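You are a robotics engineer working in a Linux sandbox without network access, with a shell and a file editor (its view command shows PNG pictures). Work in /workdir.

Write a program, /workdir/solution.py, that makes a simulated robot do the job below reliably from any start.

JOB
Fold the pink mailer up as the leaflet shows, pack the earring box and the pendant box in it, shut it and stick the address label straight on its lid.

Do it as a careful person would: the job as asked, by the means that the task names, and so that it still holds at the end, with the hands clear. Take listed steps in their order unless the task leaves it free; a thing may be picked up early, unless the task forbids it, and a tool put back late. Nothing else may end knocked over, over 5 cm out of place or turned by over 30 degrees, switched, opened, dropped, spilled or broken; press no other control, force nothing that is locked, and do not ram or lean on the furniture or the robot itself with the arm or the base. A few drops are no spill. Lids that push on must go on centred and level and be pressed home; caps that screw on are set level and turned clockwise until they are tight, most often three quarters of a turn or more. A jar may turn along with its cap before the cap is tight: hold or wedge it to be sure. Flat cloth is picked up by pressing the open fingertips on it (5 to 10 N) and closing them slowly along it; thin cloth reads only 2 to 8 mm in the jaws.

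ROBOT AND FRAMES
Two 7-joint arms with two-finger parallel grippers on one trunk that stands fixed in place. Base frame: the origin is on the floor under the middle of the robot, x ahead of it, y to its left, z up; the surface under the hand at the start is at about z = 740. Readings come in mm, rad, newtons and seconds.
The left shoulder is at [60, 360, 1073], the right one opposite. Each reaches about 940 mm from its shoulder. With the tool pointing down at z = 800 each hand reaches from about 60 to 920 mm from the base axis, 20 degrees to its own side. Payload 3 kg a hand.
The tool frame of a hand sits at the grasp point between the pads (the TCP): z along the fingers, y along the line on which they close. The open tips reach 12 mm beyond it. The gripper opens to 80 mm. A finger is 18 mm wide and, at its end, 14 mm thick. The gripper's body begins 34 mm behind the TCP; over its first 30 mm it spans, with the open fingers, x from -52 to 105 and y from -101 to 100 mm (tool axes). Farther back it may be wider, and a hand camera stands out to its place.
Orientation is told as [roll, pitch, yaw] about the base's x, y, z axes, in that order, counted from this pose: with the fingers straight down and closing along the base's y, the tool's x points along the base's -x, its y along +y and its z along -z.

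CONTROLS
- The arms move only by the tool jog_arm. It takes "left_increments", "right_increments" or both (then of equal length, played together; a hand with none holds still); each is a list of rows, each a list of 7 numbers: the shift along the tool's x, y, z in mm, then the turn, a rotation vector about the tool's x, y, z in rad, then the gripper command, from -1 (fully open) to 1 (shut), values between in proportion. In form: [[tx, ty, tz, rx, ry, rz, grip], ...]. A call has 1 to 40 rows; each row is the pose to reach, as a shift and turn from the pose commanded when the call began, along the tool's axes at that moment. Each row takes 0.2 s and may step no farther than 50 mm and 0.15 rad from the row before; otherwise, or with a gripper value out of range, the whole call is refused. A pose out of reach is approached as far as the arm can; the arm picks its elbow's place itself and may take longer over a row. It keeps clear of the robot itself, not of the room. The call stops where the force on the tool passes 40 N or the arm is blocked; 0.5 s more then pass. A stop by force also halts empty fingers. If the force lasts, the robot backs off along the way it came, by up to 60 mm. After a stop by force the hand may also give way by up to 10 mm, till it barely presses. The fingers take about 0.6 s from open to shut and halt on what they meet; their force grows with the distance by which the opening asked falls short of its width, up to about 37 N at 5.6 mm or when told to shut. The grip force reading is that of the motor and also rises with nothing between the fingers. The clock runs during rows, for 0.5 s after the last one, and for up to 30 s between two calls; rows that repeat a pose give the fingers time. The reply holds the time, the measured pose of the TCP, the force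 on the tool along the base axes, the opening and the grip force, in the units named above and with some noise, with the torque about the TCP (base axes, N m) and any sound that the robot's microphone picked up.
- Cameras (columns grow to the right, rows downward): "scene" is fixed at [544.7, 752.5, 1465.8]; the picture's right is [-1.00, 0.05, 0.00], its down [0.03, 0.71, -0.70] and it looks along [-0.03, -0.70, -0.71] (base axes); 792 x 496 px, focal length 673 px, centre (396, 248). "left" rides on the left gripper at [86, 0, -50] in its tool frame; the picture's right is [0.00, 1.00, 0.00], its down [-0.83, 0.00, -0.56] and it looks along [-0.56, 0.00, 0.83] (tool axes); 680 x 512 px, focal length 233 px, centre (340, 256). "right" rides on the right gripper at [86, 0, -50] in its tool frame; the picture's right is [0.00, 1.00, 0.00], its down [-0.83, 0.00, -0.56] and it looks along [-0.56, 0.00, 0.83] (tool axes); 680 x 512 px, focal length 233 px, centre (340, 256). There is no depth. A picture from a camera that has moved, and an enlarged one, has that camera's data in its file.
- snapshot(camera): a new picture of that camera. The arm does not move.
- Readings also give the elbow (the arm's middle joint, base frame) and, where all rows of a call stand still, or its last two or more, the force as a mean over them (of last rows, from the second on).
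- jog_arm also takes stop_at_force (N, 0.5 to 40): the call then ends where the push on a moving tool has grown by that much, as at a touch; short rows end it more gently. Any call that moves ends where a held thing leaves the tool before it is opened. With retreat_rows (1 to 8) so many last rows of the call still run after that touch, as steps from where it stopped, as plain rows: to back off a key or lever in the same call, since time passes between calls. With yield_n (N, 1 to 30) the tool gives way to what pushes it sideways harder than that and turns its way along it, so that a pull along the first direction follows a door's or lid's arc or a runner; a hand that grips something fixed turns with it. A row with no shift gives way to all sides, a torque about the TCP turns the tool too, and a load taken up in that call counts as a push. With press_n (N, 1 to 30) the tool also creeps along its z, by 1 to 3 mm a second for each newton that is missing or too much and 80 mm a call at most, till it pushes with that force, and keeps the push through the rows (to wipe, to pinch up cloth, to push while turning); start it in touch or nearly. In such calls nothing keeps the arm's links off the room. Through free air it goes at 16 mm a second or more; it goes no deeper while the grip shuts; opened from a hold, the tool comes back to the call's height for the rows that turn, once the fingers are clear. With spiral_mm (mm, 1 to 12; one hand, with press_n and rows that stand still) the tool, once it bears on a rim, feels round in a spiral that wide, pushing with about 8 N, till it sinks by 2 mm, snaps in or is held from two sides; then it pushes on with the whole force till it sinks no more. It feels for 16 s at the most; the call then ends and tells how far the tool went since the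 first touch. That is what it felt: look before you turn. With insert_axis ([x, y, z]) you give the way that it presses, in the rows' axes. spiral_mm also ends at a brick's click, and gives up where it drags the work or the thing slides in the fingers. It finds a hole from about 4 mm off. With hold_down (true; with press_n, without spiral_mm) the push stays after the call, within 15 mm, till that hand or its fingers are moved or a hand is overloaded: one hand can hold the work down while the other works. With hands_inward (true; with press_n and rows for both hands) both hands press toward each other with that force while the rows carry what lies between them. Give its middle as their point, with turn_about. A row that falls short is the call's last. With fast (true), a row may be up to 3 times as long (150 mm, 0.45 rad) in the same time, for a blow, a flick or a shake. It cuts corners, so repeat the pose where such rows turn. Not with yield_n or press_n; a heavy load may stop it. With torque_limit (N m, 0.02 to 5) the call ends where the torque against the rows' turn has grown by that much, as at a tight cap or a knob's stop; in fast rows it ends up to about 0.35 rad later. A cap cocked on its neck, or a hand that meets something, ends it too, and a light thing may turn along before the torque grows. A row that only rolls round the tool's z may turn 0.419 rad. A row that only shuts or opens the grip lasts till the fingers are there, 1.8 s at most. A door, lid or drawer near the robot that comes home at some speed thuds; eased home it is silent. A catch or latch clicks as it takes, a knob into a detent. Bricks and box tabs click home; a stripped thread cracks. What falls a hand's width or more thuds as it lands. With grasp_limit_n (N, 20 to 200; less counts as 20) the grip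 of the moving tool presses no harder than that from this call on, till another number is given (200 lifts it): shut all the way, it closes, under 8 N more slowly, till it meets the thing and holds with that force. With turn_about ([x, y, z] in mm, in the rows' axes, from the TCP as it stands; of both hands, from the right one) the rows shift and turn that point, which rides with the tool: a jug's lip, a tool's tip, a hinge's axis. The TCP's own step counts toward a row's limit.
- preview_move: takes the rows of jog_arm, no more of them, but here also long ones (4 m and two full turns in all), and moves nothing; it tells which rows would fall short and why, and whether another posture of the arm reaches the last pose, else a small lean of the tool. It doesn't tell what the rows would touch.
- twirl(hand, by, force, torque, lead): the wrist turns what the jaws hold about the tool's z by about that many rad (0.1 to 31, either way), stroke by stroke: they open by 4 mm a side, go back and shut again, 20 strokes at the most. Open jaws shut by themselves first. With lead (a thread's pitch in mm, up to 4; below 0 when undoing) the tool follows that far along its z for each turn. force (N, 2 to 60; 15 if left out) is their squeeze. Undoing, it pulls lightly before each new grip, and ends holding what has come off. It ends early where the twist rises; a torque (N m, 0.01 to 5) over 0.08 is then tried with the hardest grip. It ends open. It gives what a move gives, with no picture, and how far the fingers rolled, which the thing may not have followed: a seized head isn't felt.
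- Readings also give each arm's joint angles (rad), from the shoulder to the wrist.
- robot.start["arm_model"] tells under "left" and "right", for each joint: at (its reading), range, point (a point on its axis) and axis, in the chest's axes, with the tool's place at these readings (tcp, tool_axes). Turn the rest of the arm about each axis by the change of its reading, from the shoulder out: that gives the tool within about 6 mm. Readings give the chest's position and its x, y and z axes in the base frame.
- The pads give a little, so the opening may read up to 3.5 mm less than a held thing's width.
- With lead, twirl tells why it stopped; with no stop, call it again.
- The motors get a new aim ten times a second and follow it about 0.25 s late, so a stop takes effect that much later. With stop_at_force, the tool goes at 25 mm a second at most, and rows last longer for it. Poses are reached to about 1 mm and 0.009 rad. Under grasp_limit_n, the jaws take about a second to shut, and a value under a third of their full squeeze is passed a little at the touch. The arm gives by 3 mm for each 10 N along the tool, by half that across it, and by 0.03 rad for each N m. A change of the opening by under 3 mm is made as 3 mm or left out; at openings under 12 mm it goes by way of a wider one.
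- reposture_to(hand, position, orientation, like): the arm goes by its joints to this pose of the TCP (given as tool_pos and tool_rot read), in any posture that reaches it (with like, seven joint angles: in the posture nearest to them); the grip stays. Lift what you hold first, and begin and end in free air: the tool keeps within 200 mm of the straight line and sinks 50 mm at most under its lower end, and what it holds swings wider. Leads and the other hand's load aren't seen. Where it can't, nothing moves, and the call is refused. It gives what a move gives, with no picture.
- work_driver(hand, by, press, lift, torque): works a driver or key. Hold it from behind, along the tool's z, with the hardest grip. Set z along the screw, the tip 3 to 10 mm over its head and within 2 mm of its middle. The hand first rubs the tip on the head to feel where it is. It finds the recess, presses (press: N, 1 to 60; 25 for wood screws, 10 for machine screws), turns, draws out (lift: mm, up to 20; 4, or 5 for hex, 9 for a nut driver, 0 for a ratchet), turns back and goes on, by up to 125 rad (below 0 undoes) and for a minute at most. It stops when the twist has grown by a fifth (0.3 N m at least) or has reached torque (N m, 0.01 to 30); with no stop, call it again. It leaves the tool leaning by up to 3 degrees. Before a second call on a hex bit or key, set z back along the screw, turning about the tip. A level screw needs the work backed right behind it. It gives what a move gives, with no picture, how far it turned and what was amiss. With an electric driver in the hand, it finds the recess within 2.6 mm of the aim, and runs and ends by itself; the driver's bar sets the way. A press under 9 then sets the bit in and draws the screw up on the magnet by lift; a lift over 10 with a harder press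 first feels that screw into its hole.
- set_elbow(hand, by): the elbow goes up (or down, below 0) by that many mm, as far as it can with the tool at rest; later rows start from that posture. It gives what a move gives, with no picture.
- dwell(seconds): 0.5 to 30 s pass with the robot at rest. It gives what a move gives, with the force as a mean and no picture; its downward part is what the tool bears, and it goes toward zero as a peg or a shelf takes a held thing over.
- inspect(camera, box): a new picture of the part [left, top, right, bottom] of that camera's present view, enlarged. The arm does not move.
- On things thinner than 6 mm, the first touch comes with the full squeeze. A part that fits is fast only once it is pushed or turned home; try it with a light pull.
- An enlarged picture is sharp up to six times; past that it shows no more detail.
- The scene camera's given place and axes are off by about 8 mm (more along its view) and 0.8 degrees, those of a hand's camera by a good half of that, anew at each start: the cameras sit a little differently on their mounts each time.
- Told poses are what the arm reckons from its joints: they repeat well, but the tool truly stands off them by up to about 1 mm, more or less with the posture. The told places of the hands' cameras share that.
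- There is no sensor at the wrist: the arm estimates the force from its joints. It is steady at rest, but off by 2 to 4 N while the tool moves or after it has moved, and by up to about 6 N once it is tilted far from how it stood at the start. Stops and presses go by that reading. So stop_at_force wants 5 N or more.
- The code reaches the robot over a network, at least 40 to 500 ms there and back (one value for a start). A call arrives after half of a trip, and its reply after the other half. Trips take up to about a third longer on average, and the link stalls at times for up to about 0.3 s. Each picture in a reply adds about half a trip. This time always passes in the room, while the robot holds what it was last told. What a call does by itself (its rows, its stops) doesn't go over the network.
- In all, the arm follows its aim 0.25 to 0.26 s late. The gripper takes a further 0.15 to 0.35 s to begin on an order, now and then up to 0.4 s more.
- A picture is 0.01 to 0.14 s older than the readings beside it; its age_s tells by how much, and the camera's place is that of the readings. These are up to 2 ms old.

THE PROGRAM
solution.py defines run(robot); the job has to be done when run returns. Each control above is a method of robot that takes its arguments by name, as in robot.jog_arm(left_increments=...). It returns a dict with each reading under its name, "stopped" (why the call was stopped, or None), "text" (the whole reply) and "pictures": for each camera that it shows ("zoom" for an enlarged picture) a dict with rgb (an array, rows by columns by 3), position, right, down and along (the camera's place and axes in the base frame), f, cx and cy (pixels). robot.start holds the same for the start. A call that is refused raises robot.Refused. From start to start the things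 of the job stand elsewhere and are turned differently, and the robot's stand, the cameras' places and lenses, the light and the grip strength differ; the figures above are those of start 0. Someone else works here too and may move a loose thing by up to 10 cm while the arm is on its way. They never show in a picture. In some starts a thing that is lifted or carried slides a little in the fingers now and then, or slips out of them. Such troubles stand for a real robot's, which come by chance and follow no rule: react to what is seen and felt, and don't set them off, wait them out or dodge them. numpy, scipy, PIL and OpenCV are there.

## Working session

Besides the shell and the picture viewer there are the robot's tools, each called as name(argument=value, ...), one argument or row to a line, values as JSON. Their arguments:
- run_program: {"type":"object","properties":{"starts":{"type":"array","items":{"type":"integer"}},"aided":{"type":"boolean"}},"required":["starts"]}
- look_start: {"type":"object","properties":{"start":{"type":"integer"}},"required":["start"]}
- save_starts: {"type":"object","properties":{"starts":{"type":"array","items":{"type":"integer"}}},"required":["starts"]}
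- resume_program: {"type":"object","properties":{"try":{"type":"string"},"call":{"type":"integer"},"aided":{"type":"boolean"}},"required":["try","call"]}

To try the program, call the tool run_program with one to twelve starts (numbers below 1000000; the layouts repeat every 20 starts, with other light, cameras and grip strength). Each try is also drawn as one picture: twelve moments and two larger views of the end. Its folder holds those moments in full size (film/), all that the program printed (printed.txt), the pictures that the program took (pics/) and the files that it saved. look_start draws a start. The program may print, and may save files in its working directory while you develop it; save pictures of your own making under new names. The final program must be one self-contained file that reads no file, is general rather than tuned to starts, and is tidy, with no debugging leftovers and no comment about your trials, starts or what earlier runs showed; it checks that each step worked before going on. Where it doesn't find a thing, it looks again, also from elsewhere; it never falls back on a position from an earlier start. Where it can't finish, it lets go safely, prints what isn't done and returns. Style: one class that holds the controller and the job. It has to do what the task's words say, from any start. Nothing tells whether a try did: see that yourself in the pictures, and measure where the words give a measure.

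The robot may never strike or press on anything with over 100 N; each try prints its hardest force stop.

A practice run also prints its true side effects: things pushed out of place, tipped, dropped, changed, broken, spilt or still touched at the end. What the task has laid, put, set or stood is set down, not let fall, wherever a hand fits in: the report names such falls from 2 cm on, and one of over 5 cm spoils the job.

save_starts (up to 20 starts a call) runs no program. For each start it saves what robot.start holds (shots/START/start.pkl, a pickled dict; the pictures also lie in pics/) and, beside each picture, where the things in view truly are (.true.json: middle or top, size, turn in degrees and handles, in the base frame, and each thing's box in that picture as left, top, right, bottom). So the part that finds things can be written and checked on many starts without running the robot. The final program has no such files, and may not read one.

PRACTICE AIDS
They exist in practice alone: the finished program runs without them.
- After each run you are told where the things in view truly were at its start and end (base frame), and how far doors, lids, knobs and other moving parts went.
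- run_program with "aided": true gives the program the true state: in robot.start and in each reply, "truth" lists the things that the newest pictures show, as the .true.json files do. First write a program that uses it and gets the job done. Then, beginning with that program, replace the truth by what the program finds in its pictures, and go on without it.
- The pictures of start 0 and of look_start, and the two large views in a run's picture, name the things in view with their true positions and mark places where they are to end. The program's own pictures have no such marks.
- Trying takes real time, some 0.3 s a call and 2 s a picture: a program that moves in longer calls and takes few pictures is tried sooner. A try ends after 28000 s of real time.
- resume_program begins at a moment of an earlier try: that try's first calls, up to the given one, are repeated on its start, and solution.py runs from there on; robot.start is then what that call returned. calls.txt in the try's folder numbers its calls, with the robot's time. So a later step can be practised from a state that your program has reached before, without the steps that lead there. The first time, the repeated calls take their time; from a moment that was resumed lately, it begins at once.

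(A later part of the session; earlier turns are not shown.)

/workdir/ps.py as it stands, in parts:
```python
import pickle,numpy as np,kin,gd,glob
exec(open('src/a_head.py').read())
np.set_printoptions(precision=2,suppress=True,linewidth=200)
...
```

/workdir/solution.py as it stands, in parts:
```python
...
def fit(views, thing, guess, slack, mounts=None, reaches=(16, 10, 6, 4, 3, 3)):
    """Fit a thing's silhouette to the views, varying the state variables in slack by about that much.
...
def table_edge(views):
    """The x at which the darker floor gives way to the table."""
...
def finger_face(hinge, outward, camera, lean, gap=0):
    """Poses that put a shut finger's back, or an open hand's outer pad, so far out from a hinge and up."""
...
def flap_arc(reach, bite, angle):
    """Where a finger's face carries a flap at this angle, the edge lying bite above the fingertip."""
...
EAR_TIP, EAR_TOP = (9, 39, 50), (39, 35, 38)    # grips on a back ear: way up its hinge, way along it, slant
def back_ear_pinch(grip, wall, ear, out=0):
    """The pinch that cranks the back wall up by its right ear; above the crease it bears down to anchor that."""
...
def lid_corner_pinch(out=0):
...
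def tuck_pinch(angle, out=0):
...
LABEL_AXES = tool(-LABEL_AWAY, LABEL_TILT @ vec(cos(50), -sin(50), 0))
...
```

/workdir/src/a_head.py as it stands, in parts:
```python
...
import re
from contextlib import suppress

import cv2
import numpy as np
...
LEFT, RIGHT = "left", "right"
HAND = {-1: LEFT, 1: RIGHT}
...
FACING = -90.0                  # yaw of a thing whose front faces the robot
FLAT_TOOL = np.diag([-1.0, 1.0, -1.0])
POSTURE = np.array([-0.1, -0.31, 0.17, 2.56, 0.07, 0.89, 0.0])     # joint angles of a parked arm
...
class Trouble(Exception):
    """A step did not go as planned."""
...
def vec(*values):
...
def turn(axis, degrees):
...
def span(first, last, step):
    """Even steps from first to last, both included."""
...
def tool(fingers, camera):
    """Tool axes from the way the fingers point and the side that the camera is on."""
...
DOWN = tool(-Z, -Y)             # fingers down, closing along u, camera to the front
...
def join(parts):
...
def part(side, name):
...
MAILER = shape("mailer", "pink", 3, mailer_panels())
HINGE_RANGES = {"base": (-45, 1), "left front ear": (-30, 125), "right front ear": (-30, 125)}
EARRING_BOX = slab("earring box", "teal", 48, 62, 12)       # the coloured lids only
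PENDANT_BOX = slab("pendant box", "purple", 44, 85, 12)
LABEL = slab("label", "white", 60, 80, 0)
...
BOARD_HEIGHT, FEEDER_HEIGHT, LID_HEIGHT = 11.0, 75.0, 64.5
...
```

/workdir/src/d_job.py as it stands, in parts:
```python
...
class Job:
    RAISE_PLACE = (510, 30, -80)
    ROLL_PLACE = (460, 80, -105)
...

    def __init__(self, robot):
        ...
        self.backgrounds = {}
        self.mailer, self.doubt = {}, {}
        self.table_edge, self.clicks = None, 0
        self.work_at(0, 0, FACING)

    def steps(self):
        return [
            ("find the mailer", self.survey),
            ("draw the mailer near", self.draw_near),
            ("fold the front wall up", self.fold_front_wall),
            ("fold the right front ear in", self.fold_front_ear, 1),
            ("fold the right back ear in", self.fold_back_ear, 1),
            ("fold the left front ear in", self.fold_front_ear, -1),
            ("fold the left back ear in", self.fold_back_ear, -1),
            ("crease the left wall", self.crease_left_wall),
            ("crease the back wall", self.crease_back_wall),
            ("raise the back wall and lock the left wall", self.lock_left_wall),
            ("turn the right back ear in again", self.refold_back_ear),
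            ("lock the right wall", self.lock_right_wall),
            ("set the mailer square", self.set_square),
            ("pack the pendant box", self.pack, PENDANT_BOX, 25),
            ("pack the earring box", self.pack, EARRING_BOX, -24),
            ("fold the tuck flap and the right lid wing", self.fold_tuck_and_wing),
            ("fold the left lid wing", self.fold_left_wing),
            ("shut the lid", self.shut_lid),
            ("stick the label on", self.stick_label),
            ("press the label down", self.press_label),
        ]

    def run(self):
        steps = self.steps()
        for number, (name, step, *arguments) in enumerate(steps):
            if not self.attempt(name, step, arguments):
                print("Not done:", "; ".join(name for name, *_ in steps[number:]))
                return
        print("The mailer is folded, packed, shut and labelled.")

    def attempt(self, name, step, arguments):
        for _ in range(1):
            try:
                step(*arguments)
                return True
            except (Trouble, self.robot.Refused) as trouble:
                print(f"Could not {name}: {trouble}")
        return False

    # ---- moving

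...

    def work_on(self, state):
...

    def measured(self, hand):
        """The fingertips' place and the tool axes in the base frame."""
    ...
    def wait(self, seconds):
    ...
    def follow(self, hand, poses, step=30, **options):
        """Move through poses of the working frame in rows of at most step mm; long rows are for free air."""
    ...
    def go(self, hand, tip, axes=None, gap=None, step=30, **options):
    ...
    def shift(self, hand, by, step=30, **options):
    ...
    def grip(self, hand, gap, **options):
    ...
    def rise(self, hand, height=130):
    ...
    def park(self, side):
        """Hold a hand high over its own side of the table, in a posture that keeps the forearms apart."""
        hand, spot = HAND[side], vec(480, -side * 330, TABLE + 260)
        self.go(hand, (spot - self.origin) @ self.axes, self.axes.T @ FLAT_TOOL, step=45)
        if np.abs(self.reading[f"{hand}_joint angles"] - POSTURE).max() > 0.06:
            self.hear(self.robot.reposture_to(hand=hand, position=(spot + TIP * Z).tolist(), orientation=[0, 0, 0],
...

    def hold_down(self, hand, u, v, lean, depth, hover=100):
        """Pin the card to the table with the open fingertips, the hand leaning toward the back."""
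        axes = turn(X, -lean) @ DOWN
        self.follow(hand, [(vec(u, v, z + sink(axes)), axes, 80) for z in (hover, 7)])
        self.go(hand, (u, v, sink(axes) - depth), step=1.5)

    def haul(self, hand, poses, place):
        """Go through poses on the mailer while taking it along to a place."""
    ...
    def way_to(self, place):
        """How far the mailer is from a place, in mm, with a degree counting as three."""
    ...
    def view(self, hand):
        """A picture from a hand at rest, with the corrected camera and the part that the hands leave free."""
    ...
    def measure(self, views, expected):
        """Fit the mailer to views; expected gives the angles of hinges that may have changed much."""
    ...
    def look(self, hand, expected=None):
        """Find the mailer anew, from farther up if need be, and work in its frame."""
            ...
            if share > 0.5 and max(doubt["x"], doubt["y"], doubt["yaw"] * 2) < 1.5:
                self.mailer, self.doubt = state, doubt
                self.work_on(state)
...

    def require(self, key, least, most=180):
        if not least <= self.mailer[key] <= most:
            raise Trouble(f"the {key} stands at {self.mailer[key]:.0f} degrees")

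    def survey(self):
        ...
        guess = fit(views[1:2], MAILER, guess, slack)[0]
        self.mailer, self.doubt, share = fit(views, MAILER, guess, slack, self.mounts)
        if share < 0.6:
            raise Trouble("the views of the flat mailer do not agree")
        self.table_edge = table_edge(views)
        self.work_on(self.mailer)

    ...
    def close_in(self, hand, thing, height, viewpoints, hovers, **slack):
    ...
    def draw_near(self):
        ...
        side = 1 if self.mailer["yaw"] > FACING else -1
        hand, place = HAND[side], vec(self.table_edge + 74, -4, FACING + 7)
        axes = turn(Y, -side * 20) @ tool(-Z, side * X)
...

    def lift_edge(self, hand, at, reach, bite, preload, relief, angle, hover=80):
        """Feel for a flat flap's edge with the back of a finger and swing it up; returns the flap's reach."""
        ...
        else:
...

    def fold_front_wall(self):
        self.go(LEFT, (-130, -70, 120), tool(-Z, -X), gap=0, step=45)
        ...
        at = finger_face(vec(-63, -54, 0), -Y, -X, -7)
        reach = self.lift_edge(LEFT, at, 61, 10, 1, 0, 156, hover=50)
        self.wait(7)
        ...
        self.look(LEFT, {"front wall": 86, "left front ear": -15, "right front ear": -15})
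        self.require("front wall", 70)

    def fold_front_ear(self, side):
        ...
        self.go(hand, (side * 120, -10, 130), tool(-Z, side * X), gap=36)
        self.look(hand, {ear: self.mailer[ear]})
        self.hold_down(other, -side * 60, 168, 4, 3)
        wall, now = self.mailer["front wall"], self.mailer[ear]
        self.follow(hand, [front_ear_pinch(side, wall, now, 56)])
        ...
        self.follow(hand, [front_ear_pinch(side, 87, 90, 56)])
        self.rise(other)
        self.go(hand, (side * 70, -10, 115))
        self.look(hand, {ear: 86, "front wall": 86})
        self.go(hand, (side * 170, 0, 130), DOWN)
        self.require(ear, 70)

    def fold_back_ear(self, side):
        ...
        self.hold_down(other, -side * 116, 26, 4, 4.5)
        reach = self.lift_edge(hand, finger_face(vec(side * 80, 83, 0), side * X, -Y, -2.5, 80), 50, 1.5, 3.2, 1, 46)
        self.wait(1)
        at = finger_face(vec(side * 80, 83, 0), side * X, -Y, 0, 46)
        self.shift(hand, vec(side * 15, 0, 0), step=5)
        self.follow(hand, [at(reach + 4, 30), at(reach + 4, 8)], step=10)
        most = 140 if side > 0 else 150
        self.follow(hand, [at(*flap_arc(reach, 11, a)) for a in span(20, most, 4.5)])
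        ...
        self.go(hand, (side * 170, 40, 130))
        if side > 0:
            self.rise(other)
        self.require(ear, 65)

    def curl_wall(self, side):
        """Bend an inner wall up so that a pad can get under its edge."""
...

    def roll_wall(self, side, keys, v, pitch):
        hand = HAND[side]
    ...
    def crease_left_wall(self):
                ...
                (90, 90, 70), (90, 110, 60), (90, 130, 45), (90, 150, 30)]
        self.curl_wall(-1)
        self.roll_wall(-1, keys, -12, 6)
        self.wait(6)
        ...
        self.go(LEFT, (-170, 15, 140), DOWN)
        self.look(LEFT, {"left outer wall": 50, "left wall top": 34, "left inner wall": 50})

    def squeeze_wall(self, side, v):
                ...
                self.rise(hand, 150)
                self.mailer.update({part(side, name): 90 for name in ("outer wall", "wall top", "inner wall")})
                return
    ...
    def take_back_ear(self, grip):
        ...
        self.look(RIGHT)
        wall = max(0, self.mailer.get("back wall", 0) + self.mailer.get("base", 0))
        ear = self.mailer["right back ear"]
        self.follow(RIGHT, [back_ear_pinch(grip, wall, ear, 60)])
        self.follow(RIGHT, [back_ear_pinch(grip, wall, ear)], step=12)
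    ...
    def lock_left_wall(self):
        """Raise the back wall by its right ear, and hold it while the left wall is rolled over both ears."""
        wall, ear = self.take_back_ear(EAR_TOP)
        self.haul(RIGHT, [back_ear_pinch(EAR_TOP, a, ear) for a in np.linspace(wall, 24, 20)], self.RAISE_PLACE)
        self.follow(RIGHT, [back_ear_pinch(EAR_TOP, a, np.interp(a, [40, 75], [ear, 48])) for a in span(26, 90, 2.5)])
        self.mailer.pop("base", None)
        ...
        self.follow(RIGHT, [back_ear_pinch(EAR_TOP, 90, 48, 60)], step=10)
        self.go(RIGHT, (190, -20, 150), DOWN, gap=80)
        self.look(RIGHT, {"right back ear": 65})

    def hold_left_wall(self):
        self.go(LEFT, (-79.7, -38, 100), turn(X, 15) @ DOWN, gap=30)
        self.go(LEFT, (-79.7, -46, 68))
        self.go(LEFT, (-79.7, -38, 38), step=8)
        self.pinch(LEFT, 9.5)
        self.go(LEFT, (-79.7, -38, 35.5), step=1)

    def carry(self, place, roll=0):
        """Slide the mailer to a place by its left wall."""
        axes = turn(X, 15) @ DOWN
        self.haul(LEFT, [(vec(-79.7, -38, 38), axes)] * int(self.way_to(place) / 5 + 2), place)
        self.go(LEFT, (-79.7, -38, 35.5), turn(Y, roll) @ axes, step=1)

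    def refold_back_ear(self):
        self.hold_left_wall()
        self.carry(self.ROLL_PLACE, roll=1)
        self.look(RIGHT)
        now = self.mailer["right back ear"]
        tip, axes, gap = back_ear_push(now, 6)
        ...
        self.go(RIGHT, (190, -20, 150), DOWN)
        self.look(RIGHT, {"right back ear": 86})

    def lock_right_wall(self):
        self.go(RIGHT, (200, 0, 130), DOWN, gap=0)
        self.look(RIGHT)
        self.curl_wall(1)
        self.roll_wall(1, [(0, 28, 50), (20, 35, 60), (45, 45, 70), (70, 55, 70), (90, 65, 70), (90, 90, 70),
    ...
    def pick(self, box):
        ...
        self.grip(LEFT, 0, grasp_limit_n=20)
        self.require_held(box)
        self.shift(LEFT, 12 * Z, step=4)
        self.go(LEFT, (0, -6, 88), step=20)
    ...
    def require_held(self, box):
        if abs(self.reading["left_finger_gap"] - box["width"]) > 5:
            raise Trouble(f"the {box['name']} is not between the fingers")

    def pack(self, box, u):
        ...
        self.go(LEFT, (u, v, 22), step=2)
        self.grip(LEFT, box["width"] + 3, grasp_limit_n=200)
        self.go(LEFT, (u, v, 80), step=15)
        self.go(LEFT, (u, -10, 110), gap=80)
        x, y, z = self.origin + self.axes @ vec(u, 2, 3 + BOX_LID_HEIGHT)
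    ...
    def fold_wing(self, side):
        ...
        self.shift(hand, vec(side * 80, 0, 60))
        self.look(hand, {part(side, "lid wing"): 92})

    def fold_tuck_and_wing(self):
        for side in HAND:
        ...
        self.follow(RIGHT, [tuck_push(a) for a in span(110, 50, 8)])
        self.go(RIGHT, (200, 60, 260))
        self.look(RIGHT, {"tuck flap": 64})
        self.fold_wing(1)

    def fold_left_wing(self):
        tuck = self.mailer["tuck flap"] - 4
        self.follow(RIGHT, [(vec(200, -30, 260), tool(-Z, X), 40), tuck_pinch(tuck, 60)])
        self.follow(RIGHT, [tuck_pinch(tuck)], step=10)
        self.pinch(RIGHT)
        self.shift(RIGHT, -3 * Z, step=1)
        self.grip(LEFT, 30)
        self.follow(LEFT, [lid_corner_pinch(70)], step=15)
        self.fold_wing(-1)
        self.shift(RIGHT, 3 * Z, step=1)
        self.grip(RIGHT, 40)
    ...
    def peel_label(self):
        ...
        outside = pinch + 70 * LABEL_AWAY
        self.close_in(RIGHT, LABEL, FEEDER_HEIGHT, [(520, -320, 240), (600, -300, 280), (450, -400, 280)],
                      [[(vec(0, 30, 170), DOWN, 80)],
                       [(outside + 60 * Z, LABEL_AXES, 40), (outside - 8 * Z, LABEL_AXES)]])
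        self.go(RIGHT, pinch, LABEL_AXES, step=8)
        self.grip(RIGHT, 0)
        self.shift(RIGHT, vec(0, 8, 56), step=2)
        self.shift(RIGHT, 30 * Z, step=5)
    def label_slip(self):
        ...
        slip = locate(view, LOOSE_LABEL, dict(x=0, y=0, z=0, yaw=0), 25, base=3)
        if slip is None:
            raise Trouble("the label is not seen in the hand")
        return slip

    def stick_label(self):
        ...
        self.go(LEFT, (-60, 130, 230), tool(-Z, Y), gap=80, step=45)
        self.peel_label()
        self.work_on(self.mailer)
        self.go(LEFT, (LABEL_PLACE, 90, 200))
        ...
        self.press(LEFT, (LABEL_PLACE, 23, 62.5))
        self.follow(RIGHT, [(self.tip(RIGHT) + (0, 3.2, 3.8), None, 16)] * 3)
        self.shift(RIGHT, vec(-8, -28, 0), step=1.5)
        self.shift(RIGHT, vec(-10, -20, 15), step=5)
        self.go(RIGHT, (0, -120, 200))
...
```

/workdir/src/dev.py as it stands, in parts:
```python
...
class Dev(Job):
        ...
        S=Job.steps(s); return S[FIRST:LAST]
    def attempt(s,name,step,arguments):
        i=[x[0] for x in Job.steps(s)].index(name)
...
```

```bash
cd /workdir; cat runs/083_start2/log.txt | sed 's/  */ /g'| tail -n +8 | cut -c1-200
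```

```text
 m#188 crease_back_wall:1006 r[85.7 25.5 26.6] e[0.1 0.7 5.8] a0.8 F[ 2 0 14] g2.8 oF[2 1 2] q6:0.29 
 m#190 crease_back_wall:1008 r[85.7 62. 39.3] e[-0.2 -0.8 0.6] a0.1 F[-1 -1 -1] g2.8 oF[1 1 2] q2:0.85 
 m#191 crease_back_wall:1009 r[85.7 62. 39.3] e[-0.2 0. 0.9] a0.1 F[ 0 -1 -1] g29.8 oF[1 1 2] q2:0.85 
 m#192 crease_back_wall:1010 r[ 93.7 105.2 93.9] e[-0.3 0.1 0.7] a0.1 F[-1 -1 -2] g29.8 oF[1 1 2] q2:0.87 
 m#193 crease_back_wall:1011 r[130. 70. 150.] e[-0.2 -0.3 0.3] a0.1 F[0 1 0] g29.8 oF[0 1 1] q4:0.70 
 L#195 crease_back_wall:1012 r sh0.84 (433.1,-1.6,-83.7)±0.2 err[-4.9 -0.6 0.3] tilt25 b*=-26±0/? bw*=26±0/? low=44±1/49 lwt=35±2/54 liw=49±2/26
=== 9 raise the back wall and lock the left wall #195 t=386
 m#196 take_back_ear:993,lock_left_wall:1017 l[-240. 30. 160.] e[0.1 0. 0.1] a0.2 F[0 1 1] g69.8 oF[0 1 0] q4:0.31 
 m#197 take_back_ear:994,lock_left_wall:1017 r[130. 110. 135.] e[-0.3 0.1 0.8] a0.1 F[ 0 0 -1] g29.8 oF[-1 1 1] q4:0.84 
 L#199 take_back_ear:995,lock_left_wall:1017 r sh0.93 (433.3,-2.1,-83.4)±0.2 err[-4.7 -1.1 0.6] tilt25 low=44±3/49 lwt=35±3/54 liw=49±3/26
 m#200 take_back_ear:998,lock_left_wall:1017 r[ 90.2 140.6 72.8] e[ 0.1 -0.1 0.7] a0.1 F[-1 0 -1] g29.8 oF[0 1 1] q2:0.50 
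 m#201 take_back_ear:999,lock_left_wall:1017 r[84.9 93.4 36.2] e[ 0.2 -0. 0.3] a0.1 F[-1 -1 -1] g29.8 oF[-1 2 1] q2:0.60 
 m#202 pinch:703,take_back_ear:1000,lock_left_wall:1017 r[84.9 93.4 36.2] e[ 0.2 -0.1 0.2] a0.1 F[-1 -1 -1] g2.2 oF[-1 2 1] q2:0.60 
 m#203 haul:738,lock_left_wall:1018 r[ 57.1 160.8 49. ] e[0.2 0.5 0.4] a0.1 F[-1 -1 -2] g2.2 oF[-1 1 1] q2:0.72 
 m#204 lock_left_wall:1019 r[103.4 28.4 38.5] e[ 0.6 -0.8 4. ] a0.5 F[ 2 -1 6] g2.4 oF[0 0 0] q6:0.07 
 m#205 lock_left_wall:1021 l[-170. -10. 140.] e[-0. 0.3 0.2] a0.2 F[0 1 0] g79.8 oF[0 2 5] q4:0.45 
 L#207 lock_left_wall:1022 l sh0.86 (510.2,30.2,-81.5)±0.2 err[ 1.2 -0.8 -0.5] tilt0 bw*=87±0/88 lwt=34±2/54 liw=51±2/26 rbe*=49±4/46
 m#208 lock_left_wall:1025 l[-97.2 -10. 67. ] e[1.1 0.4 0.4] a0.3 F[0 1 0] g79.8 oF[0 1 6] q4:0.49 
 m#209 lock_left_wall:1026 l[-94.2 -10. 57. ] e[0.1 0.1 0.1] a0.4 F[0 1 0] g79.8 oF[1 1 6] q6:0.47 
 m#210 lock_left_wall:1028 l[-48. -10. 71.8] e[ 0. -0. -0.2] a0.4 F[-1 1 1] g80.0 oF[2 0 5] q6:0.53 
 m#212 lock_left_wall:1029 l[-73.5 -10. 28.5] e[0.7 1.1 2.1] a0.4 F[-2 2 7] g20.0 oF[1 0 1] q4:0.63 
 m#213 squeeze_wall:976,lock_left_wall:1031 l[-76. -8. 28.] e[ 0.5 0.6 -0.5] a0.6 F[0 1 2] g21.2 oF[-1 1 1] q4:0.69 
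 m#214 squeeze_wall:977,lock_left_wall:1031 l[-78.7 -8. 27. ] e[0.8 0.9 0.3] a0.3 F[2 1 0] g16.8 oF[-2 0 1] q4:0.65 
 m#215 squeeze_wall:978,lock_left_wall:1031 l[-79. -8. 24.] e[1.4 1.2 3. ] a0.5 F[0 0 6] g17.6 oF[-2 0 1] q4:0.68 
 m#216 press:710,squeeze_wall:979,lock_left_wall:1031 l[-79. -8. 15.] e[1.9 1.6 6.7] a0.7 F[ 3 -1 15] g18.4 oF[-1 1 1] q4:0.68 
 m#217 squeeze_wall:980,lock_left_wall:1031 l[-79. -8. 15.] e[-0.4 1.5 4.8] a0.6 F[-2 3 12] g9.6 oF[3 2 1] q4:0.69 heard: click, click
 m#219 squeeze_wall:982,lock_left_wall:1031 l[-79. -8. 15.] e[-0.2 1.7 4.7] a0.6 F[1 2 0] g26.4 oF[0 2 1] q4:0.69 
 m#220 press:710,squeeze_wall:983,lock_left_wall:1031 l[-79. -8. 10.] e[1.7 1.6 7.6] a0.6 F[ 1 1 19] g26.4 oF[0 2 0] q4:0.69 
 m#221 squeeze_wall:985,lock_left_wall:1031 l[-79. -8. 18.] e[ 0.2 0.1 -0.3] a0.6 F[2 1 1] g26.4 oF[0 1 0] q4:0.69 
 m#222 squeeze_wall:985,lock_left_wall:1031 l[-79. -8. 150.] e[ 0.7 -0.4 -0.4] a0.7 F[0 1 0] g26.4 oF[0 2 0] q4:0.64 
 m#223 lock_left_wall:1032 r[102.8 30.8 38.5] e[ 0.3 -0.1 3.9] a0.7 F[0 2 0] g30.4 oF[0 2 0] q6:0.06 
 m#225 settle:690,lock_left_wall:1033 r[128.1 0.9 85.8] e[-0.2 0.2 -0.1] a0.5 F[1 1 2] g30.4 oF[0 1 0] q6:0.07 
 m#225 lock_left_wall:1033 r[128.1 0.9 85.8] e[-0.2 0.2 -0.1] a0.5 F[1 1 2] g30.4 oF[0 1 0] q6:0.07 
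 m#226 lock_left_wall:1034 r[190. -20. 150.] e[ 0.9 -0.2 -0.3] a0.5 F[0 1 0] g79.6 oF[0 2 1] q4:0.65 
 L#228 lock_left_wall:1035 r sh0.87 (510.0,29.8,-80.3)±0.2 err[ 1. 0.8 -0.3] tilt0 lbe=86±3/90 rbe*=66±0/?
PRINT The mailer is folded, packed, shut and labelled.
mounts {'left': array([-2.1, -2.1, 1.9, 0.1, -0.2, 0.4]), 'right': array([ 3.7, 0.7, 4.9, 0. , -0.1, 0. ])} t=446
```

```bash
cd /workdir; cp -r src tmp/src_v3; python3 - <<'E'
p='src/d_job.py'; s=open(p).read()
def rep(a,b,n=1):
    global s
    assert s.count(a)>=1,a
    s=s.replace(a,b) if n==0 else s.replace(a,b,n)
def cut(a,b,new):
    global s
    i=s.index(a); j=s.index(b,i); s=s[:i]+new+s[j:]
rep("RAISE_PLACE = (510, 30, -80)","RAISE_PLACE = (517, 30, -80)")
rep("        self.table_edge, self.clicks = None, 0\n","""        self.fold_place, self.clicks = None, 0
        self.taken_from = {}        # for each hand that carries something, the frame and pose to put it back
""")
cut("    def steps(self):","    # ---- moving",'''    def steps(self):
        """Each step's name, its action and the creases that it bends."""
        walls = {side: [part(side, name) for name in WALL_PARTS] for side in HAND}
        back = ["base", "back wall", "right back ear"]
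        return [
            ("find the mailer", self.survey, []),
            ("draw the mailer near", self.draw_near, []),
            ("fold the front wall up", self.fold_front_wall, ["front wall", "left front ear", "right front ear"]),
            ("fold the right front ear in", partial(self.fold_front_ear, 1), ["front wall", "right front ear"]),
            ("fold the right back ear in", partial(self.fold_back_ear, 1), ["right back ear"]),
            ("fold the left front ear in", partial(self.fold_front_ear, -1), ["front wall", "left front ear"]),
            ("fold the left back ear in", partial(self.fold_back_ear, -1), ["left back ear"]),
            ("crease the left wall", self.crease_left_wall, walls[-1]),
            ("crease the back wall", self.crease_back_wall, back),
            ("raise the back wall and lock the left wall", self.lock_left_wall, back + walls[-1]),
            ("turn the right back ear in again", self.refold_back_ear, ["right back ear"]),
            ("lock the right wall", self.lock_right_wall, walls[1]),
            ("set the tray square", self.set_square, []),
            ("pack the pendant box", partial(self.pack, PENDANT_BOX, 25), []),
            ("pack the earring box", partial(self.pack, EARRING_BOX, -24), []),
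            ("fold the tuck flap and the right lid wing", self.fold_tuck_and_wing, ["lid", "tuck flap", "right lid wing"]),
            ("fold the left lid wing", self.fold_left_wing, ["lid", "tuck flap", "left lid wing"]),
            ("shut the lid", self.shut_lid, ["lid", "tuck flap"]),
            ("stick the label on", self.stick_label, []),
            ("press the label down", self.press_label, []),
        ]

    def run(self):
        steps = self.steps()
        for number, step in enumerate(steps):
            if not self.attempt(*step):
                self.let_go()
                print("Not done:", "; ".join(name for name, *_ in steps[number:]))
                return
        print("The mailer is folded, packed, shut and labelled.")

    def attempt(self, name, action, creases):
        for again in range(4):
            try:
                if again:
                    self.recover(creases)
                action()
                return True
            except (Trouble, self.robot.Refused) as trouble:
                print(f"Could not {name}: {trouble}")
        return False

    def recover(self, creases):
        """Let go of all but the label, and see from both sides where the mailer is and how its creases stand."""
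        self.let_go(keep=[RIGHT])
        if self.fold_place is None:
            return
        views = [self.view(hand) for hand in (LEFT, RIGHT)]
        for _ in range(2):
            self.mailer = self.measure(views, {key: self.mailer.get(key, 0) for key in creases})[0]
        self.work_on(self.mailer)
        if self.mailer.get("left outer wall", 0) < 10 and self.way_to(self.fold_place) > 20:
            self.draw_near()

    def let_go(self, keep=()):
        """Put back what is carried, back the open hands out along their fingers and park them."""
        for hand in (LEFT, RIGHT):
            self.aim[hand] = self.measured(hand)
            with suppress(Trouble, self.robot.Refused):
                if hand in self.taken_from and hand not in keep:
                    self.put_back(hand)
                if hand not in self.taken_from:
                    self.grip(hand, np.clip(self.reading[f"{hand}_finger_gap"] + 6, 26, 80), grasp_limit_n=200)
                back = -self.aim[hand][1][:, 2] @ self.axes
                self.shift(hand, 15 * back, step=3)
                self.shift(hand, 50 * back, step=12)
        for side, hand in HAND.items():
            with suppress(Trouble, self.robot.Refused):
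                self.rise(hand, 240 if self.mailer.get("back wall", 0) > 40 else 150)
            with suppress(Trouble, self.robot.Refused):
                self.park(side)

    def put_back(self, hand):
        place, tip, axes = self.taken_from.pop(hand)
        self.rise(hand, tip[2] + 75)
        self.work_on(place)
        self.go(hand, tip + 75 * Z, axes, step=20)
        self.go(hand, tip + 15 * Z, step=10)
        self.go(hand, tip + 2 * Z, step=2)

''')
rep("self.table_edge = table_edge(views)","self.fold_place = vec(table_edge(views) + 74, -4, FACING + 7)")
rep("hand, place = HAND[side], vec(self.table_edge + 74, -4, FACING + 7)","hand, place = HAND[side], self.fold_place")
rep('''        axes = turn(X, -lean) @ DOWN
        self.follow(hand, [(vec(u, v, z + sink''','''        if self.way_to(self.fold_place) > 45:
            raise Trouble("the mailer has moved off its place")
        axes = turn(X, -lean) @ DOWN
        self.follow(hand, [(vec(u, v, z + sink''')
rep("self.go(hand, (spot - self.origin) @ self.axes, self.axes.T @ FLAT_TOOL, step=45)",
    "gap = self.gap[hand] if hand in self.taken_from else 80\n        self.go(hand, (spot - self.origin) @ self.axes, self.axes.T @ FLAT_TOOL, gap, step=45)")
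rep("if np.abs(self.reading[f\"{hand}_joint angles\"] - POSTURE).max() > 0.06:","if np.abs(self.reading[f\"{hand}_joint angles\"] - POSTURE).max() > 0.06:")
# lift_edge
cut("    def lift_edge(self","    def fold_front_wall",'''    def feel_edge(self, hand, at, reach, low, preload):
        """Close in on a flat flap's edge till it pushes the finger back by preload; returns the flap's reach."""
        outward, out = at(1, 0)[0] - at(0, 0)[0], reach - preload
        for _ in range(5):
            self.follow(hand, [at(out, low)], step=2)
            give = self.give(hand) @ outward
            if give > preload - 0.6:
                return out + give
            out -= max(1, preload - give)
        raise Trouble("no edge is felt")

    def lift_edge(self, hand, at, now, reach, bite, preload, relief, angle, hover=80):
        """Bear on a flap's edge with a finger and swing the flap up; returns its reach."""
        self.follow(hand, [at(reach + 6, hover), at(reach + 6, 5)])
        self.follow(hand, [at(reach + 6, 1.5 - bite)], step=2)
        if now < 8:
            reach = self.feel_edge(hand, at, reach, 1.5 - bite, preload)
        self.follow(hand, [at(*flap_arc(reach - preload * max(0, 1 - a / 50) + relief * min(a / 90, 1), bite, a)
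                              + (0, 1.5 * max(0, 1 - a / 30))) for a in [1.5, 3, 5, 7.5, *span(10, angle, 3.5)]])
        return reach

''')
rep("self.lift_edge(LEFT, at, 61, 10, 1, 0, 156, hover=50)","self.lift_edge(LEFT, at, self.angle(\"front wall\"), 61, 10, 1, 0, 156, hover=50)")
rep('self.require("front wall", 70)','self.require("front wall", 80)')
rep("        self.require(ear, 70)","        self.require(ear, 80)")
cut("        reach = self.lift_edge(hand, finger_face(vec(side * 80, 83, 0)","        at = finger_face(vec(side * 80, 83, 0), side * X, -Y, 0, 46)",'''        reach = 50
        if self.angle(ear) < 14:
            at = finger_face(vec(side * 80, 83, 0), side * X, -Y, -2.5, 80)
            reach = self.lift_edge(hand, at, self.angle(ear), reach, 1.5, 3.2, 1, 46)
            self.wait(1)
            self.shift(hand, vec(side * 15, 0, 0), step=5)
''')
rep('''0, 46)
        self.shift(hand, vec(side * 15, 0, 0), step=5)
''','''0, 46)
''')
rep('''        if side > 0:
            self.rise(other)
        self.require(ear, 65)''','''        self.rise(other)
        self.require(ear, 0.58 * most - 7)''')
cut("    def curl_wall(self","    def roll_wall",'''    def curl(self, side):
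        return self.angle(part(side, "wall top")) + self.angle(part(side, "inner wall"))

    def curl_wall(self, side):
        """Bend an inner wall up so that a pad can get under its edge."""
        hand = HAND[side]
        if self.curl(side) < 17:
            at = finger_face(vec(side * 147.3, 0, 0), side * X, -Y, 2)
            self.lift_edge(hand, at, self.curl(side), 63, 2, 2.6, 3, 66)
            self.wait(4)
            self.shift(hand, vec(side * 45, 0, 10), step=8)
            self.rise(hand, 100)
            self.look(hand, {part(side, "wall top"): 22, part(side, "inner wall"): 5})
        if self.curl(side) < 17:
            raise Trouble(f"the {hand} inner wall stays flat")

''')
rep('''        self.curl_wall(-1)
''','''        self.go(RIGHT, (116, 26, 130), DOWN, gap=80)
        self.go(LEFT, (-200, 0, 130), DOWN, gap=0)
        self.look(LEFT)
        self.hold_down(RIGHT, 116, 26, 4, 4.5)
        self.curl_wall(-1)
''')
rep('''{"left outer wall": 50, "left wall top": 34, "left inner wall": 50})
''','''{"left outer wall": 50, "left wall top": 55, "left inner wall": 25})
        self.require("left outer wall", 38)
''')
rep('''{part(side, name): 90 for name in ("outer wall", "wall top", "inner wall")}''','''{part(side, name): 90 for name in WALL_PARTS}''')
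rep('''        wall = max(0, self.mailer.get("back wall", 0) + self.mailer.get("base", 0))
        ear = self.mailer["right back ear"]
''','''        wall, ear = max(0, self.angle("back wall") + self.angle("base")), self.angle("right back ear")
''')
rep("np.linspace(wall, 24, 20)], self.RAISE_PLACE)\n        self.follow(RIGHT, [back_ear_pinch(EAR_TOP, a, np.interp(a, [40, 75], [ear, 48])) for a in span(26, 90, 2.5)])",
    "np.linspace(wall, free, 20)], self.RAISE_PLACE)\n        self.follow(RIGHT, [back_ear_pinch(EAR_TOP, a, np.interp(a, [free + 15, 75], [ear, 48])) for a in span(free, 90, 2.5)])")
rep('''        wall, ear = self.take_back_ear(EAR_TOP)
''','''        wall, ear = self.take_back_ear(EAR_TOP)
        free = min(50, self.angle("back wall"))
''')
rep('''    def require(self, key, least, most=180):
        if not least <= self.mailer[key] <= most:
            raise Trouble(f"the {key} stands at {self.mailer[key]:.0f} degrees")
''','''    def angle(self, crease):
        return self.mailer.get(crease, 0)

    def require(self, crease, least):
        if self.angle(crease) < least:
            raise Trouble(f"the {crease} stands at {self.angle(crease):.0f} degrees")
''')
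rep('''    def hold_left_wall(self):
''','''    def hold_left_wall(self):
        if self.gap[LEFT] == 0:
            return
        self.go(LEFT, (-150, -30, 130), DOWN)
        self.look(LEFT)
''')
rep('''        """Slide the mailer to a place by its left wall."""
''','''        """Slide the mailer to a place by its left wall, and keep hold of that."""
        self.hold_left_wall()
''')
rep('''        self.hold_left_wall()
        self.carry(self.ROLL_PLACE, roll=1)
        self.look(RIGHT)
''','''        self.go(RIGHT, (190, -20, 150), DOWN, gap=80)
        self.carry(self.ROLL_PLACE, roll=1)
        self.go(RIGHT, (190, -20, 150), DOWN)
        self.look(RIGHT)
''')
rep('''        self.look(RIGHT, {"right back ear": 86})
''','''        self.look(RIGHT, {"right back ear": 86})
        self.require("right back ear", 78)
''')
rep('''    def lock_right_wall(self):
        self.go(RIGHT, (200, 0, 130), DOWN, gap=0)
''','''    def lock_right_wall(self):
        self.carry(self.ROLL_PLACE, roll=1)
        self.go(RIGHT, (200, 0, 130), DOWN, gap=0)
''')
rep('''        self.haul(LEFT, [(vec(-79.7, -38, 38), axes)] * int(self.way_to(place) / 5 + 2), place)
''','''        if self.way_to(place) > 8:
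            self.haul(LEFT, [(vec(-79.7, -38, 38), axes)] * int(self.way_to(place) / 5 + 2), place)
''')
# packing
rep('''        self.require_held(box)
        self.shift(LEFT, 12 * Z, step=4)''','''        self.taken_from[LEFT] = state, self.tip(LEFT), DOWN
        self.require_held(box)
        self.shift(LEFT, 12 * Z, step=4)''')
rep('''> 5:
            raise Trouble(f"the {box['name']} is not between''','''> 5:
            if self.reading["left_finger_gap"] < 10:
                del self.taken_from[LEFT]
            raise Trouble(f"the {box['name']} is not between''')
rep('''        self.grip(LEFT, box["width"] + 3, grasp_limit_n=200)
''','''        self.grip(LEFT, box["width"] + 3, grasp_limit_n=200)
        del self.taken_from[LEFT]
''')
# wings
rep('''        self.look(hand, {part(side, "lid wing"): 92})
''','''        self.look(hand, {part(side, "lid wing"): 92})
        self.require(part(side, "lid wing"), 84)
''')
rep('''        self.fold_wing(1)

    def fold_left_wing(self):
        tuck = self.mailer["tuck flap"] - 4
        self.follow(RIGHT, [(vec(200, -30, 260), tool(-Z, X), 40), tuck_pinch(tuck, 60)])
''','''        self.fold_wing(1)
        self.grip(LEFT, 30)
        self.follow(LEFT, [lid_corner_pinch(70)], step=15)

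    def fold_left_wing(self):
        self.go(RIGHT, (200, -30, 260), tool(-Z, X), gap=40)
        self.go(LEFT, (-170, -10, 200), turn(Y, -30) @ tool(-Z, -X))
        self.look(LEFT, {"tuck flap": 64})
        self.require("tuck flap", 50)
        tuck = self.angle("tuck flap") - 2
        self.follow(RIGHT, [tuck_pinch(tuck, 60)])
''')
rep('''        self.shift(RIGHT, -3 * Z, step=1)
        self.grip(LEFT, 30)
        self.follow(LEFT, [lid_corner_pinch(70)], step=15)
''','''        self.shift(RIGHT, -3 * Z, step=1)
''')
rep('''        self.go(RIGHT, (200, 60, 260))
        self.look(RIGHT, {"tuck flap": 64})
''','''        self.go(RIGHT, (200, 60, 260))
        self.mailer["tuck flap"] = 64
''')
# label
rep('''        self.close_in(RIGHT, LABEL, FEEDER_HEIGHT, [(520, -320, 240), (600, -300, 280), (450, -400, 280)],
                      [[(vec(0, 30, 170), DOWN, 80)],
                       [(outside + 60 * Z, LABEL_AXES, 40), (outside - 8 * Z, LABEL_AXES)]])
        self.go(RIGHT, pinch, LABEL_AXES, step=8)
        self.grip(RIGHT, 0)
''','''        state = self.close_in(RIGHT, LABEL, FEEDER_HEIGHT, [(520, -320, 240), (600, -300, 280), (450, -400, 280)],
                              [[(vec(0, 30, 170), DOWN, 80)],
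                               [(outside + 60 * Z, LABEL_AXES, 40), (outside - 8 * Z, LABEL_AXES)]])
        self.go(RIGHT, pinch, LABEL_AXES, step=8)
        self.grip(RIGHT, 0)
        self.taken_from[RIGHT] = state, pinch + 30 * Z, LABEL_AXES
''')
rep('''        if slip is None:
            raise Trouble("the label is not''','''        if slip is None:
            del self.taken_from[RIGHT]
            raise Trouble("the label is not''')
rep('''        self.peel_label()
''','''        if RIGHT not in self.taken_from:
            self.peel_label()
''')
rep('''None, 16)] * 3)
''','''None, 16)] * 3)
        del self.taken_from[RIGHT]
''')
s=s.replace('self.mailer[ear]','self.angle(ear)').replace('self.mailer["front wall"]','self.angle("front wall")').replace('now = self.mailer["right back ear"]','now = self.angle("right back ear")').replace('tuck = self.mailer["tuck flap"]','tuck = self.angle("tuck flap")')
s=s.replace("self.mailer, self.doubt = {}, {}","self.mailer = {}").replace("self.mailer, self.doubt = state, doubt","self.mailer = state").replace("self.mailer, self.doubt, share = fit(","self.mailer, _, share = fit(")
open(p,'w').write(s)
p='src/a_head.py'; s=open(p).read()
rep("from contextlib import suppress\n","from contextlib import suppress\nfrom functools import partial\n")
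rep("HINGE_RANGES =",'WALL_PARTS = ("outer wall", "wall top", "inner wall")\nHINGE_RANGES =')
open(p,'w').write(s)
p='src/dev.py'; s=open(p).read()
rep("def attempt(s,name,step,arguments):","def recover(s,c):\n        _p('RECOVER',s.robot.n)\n        for k in('left','right','scene'): s.robot.snapshot(camera=k)\n        Job.recover(s,c)\n    def attempt(s,name,step,arguments):")
open(p,'w').write(s)
E
sed -n '/def fold_front_ear/,/def curl(/p' src/d_job.py; ./mk2; python3 -m pyflakes solution.py 2>/dev/null | head
```

```text
    def fold_front_ear(self, side):
        hand, other, ear = HAND[side], HAND[-side], part(side, "front ear")
        self.go(hand, (side * 160, -54, 130))
        self.go(other, (-side * 60, 165, 130), DOWN)
        self.go(hand, (side * 120, -10, 130), tool(-Z, side * X), gap=36)
        self.look(hand, {ear: self.angle(ear)})
        self.hold_down(other, -side * 60, 168, 4, 3)
        wall, now = self.angle("front wall"), self.angle(ear)
        self.follow(hand, [front_ear_pinch(side, wall, now, 56)])
        self.follow(hand, [front_ear_pinch(side, wall, now)], step=12)
        self.pinch(hand)
        self.follow(hand, [front_ear_pinch(side, 87, a) for a in span(now, 150, 5.5)])
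        self.wait(6)
        self.follow(hand, [front_ear_pinch(side, 87, a) for a in span(150, 90, 6)])
        self.grip(hand, 30)
        self.follow(hand, [front_ear_pinch(side, 87, 90, 56)])
        self.rise(other)
        self.go(hand, (side * 70, -10, 115))
        self.look(hand, {ear: 86, "front wall": 86})
        self.go(hand, (side * 170, 0, 130), DOWN)
        self.require(ear, 80)

    def fold_back_ear(self, side):
        hand, other, ear = HAND[side], HAND[-side], part(side, "back ear")
        self.go(other, (-side * 116, 26, 130))
        self.go(hand, (side * 110, 83, 130), DOWN, gap=80)
        self.look(hand)
        self.hold_down(other, -side * 116, 26, 4, 4.5)
        reach = 50
        if self.angle(ear) < 14:
            at = finger_face(vec(side * 80, 83, 0), side * X, -Y, -2.5, 80)
            reach = self.lift_edge(hand, at, self.angle(ear), reach, 1.5, 3.2, 1, 46)
            self.wait(1)
            self.shift(hand, vec(side * 15, 0, 0), step=5)
        at = finger_face(vec(side * 80, 83, 0), side * X, -Y, 0, 46)
        self.follow(hand, [at(reach + 4, 30), at(reach + 4, 8)], step=10)
        most = 140 if side > 0 else 150
        self.follow(hand, [at(*flap_arc(reach, 11, a)) for a in span(20, most, 4.5)])
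        self.wait(6)
        self.follow(hand, [at(*flap_arc(reach, 11, a)) for a in span(most - 5, 70, 8)])
        self.rise(hand, 110)
        self.go(hand, (side * 70, 130, 120))
        self.look(hand, {ear: 0.58 * most})
        self.go(hand, (side * 170, 40, 130))
        self.rise(other)
        self.require(ear, 0.58 * most - 7)

    def curl(self, side):
```

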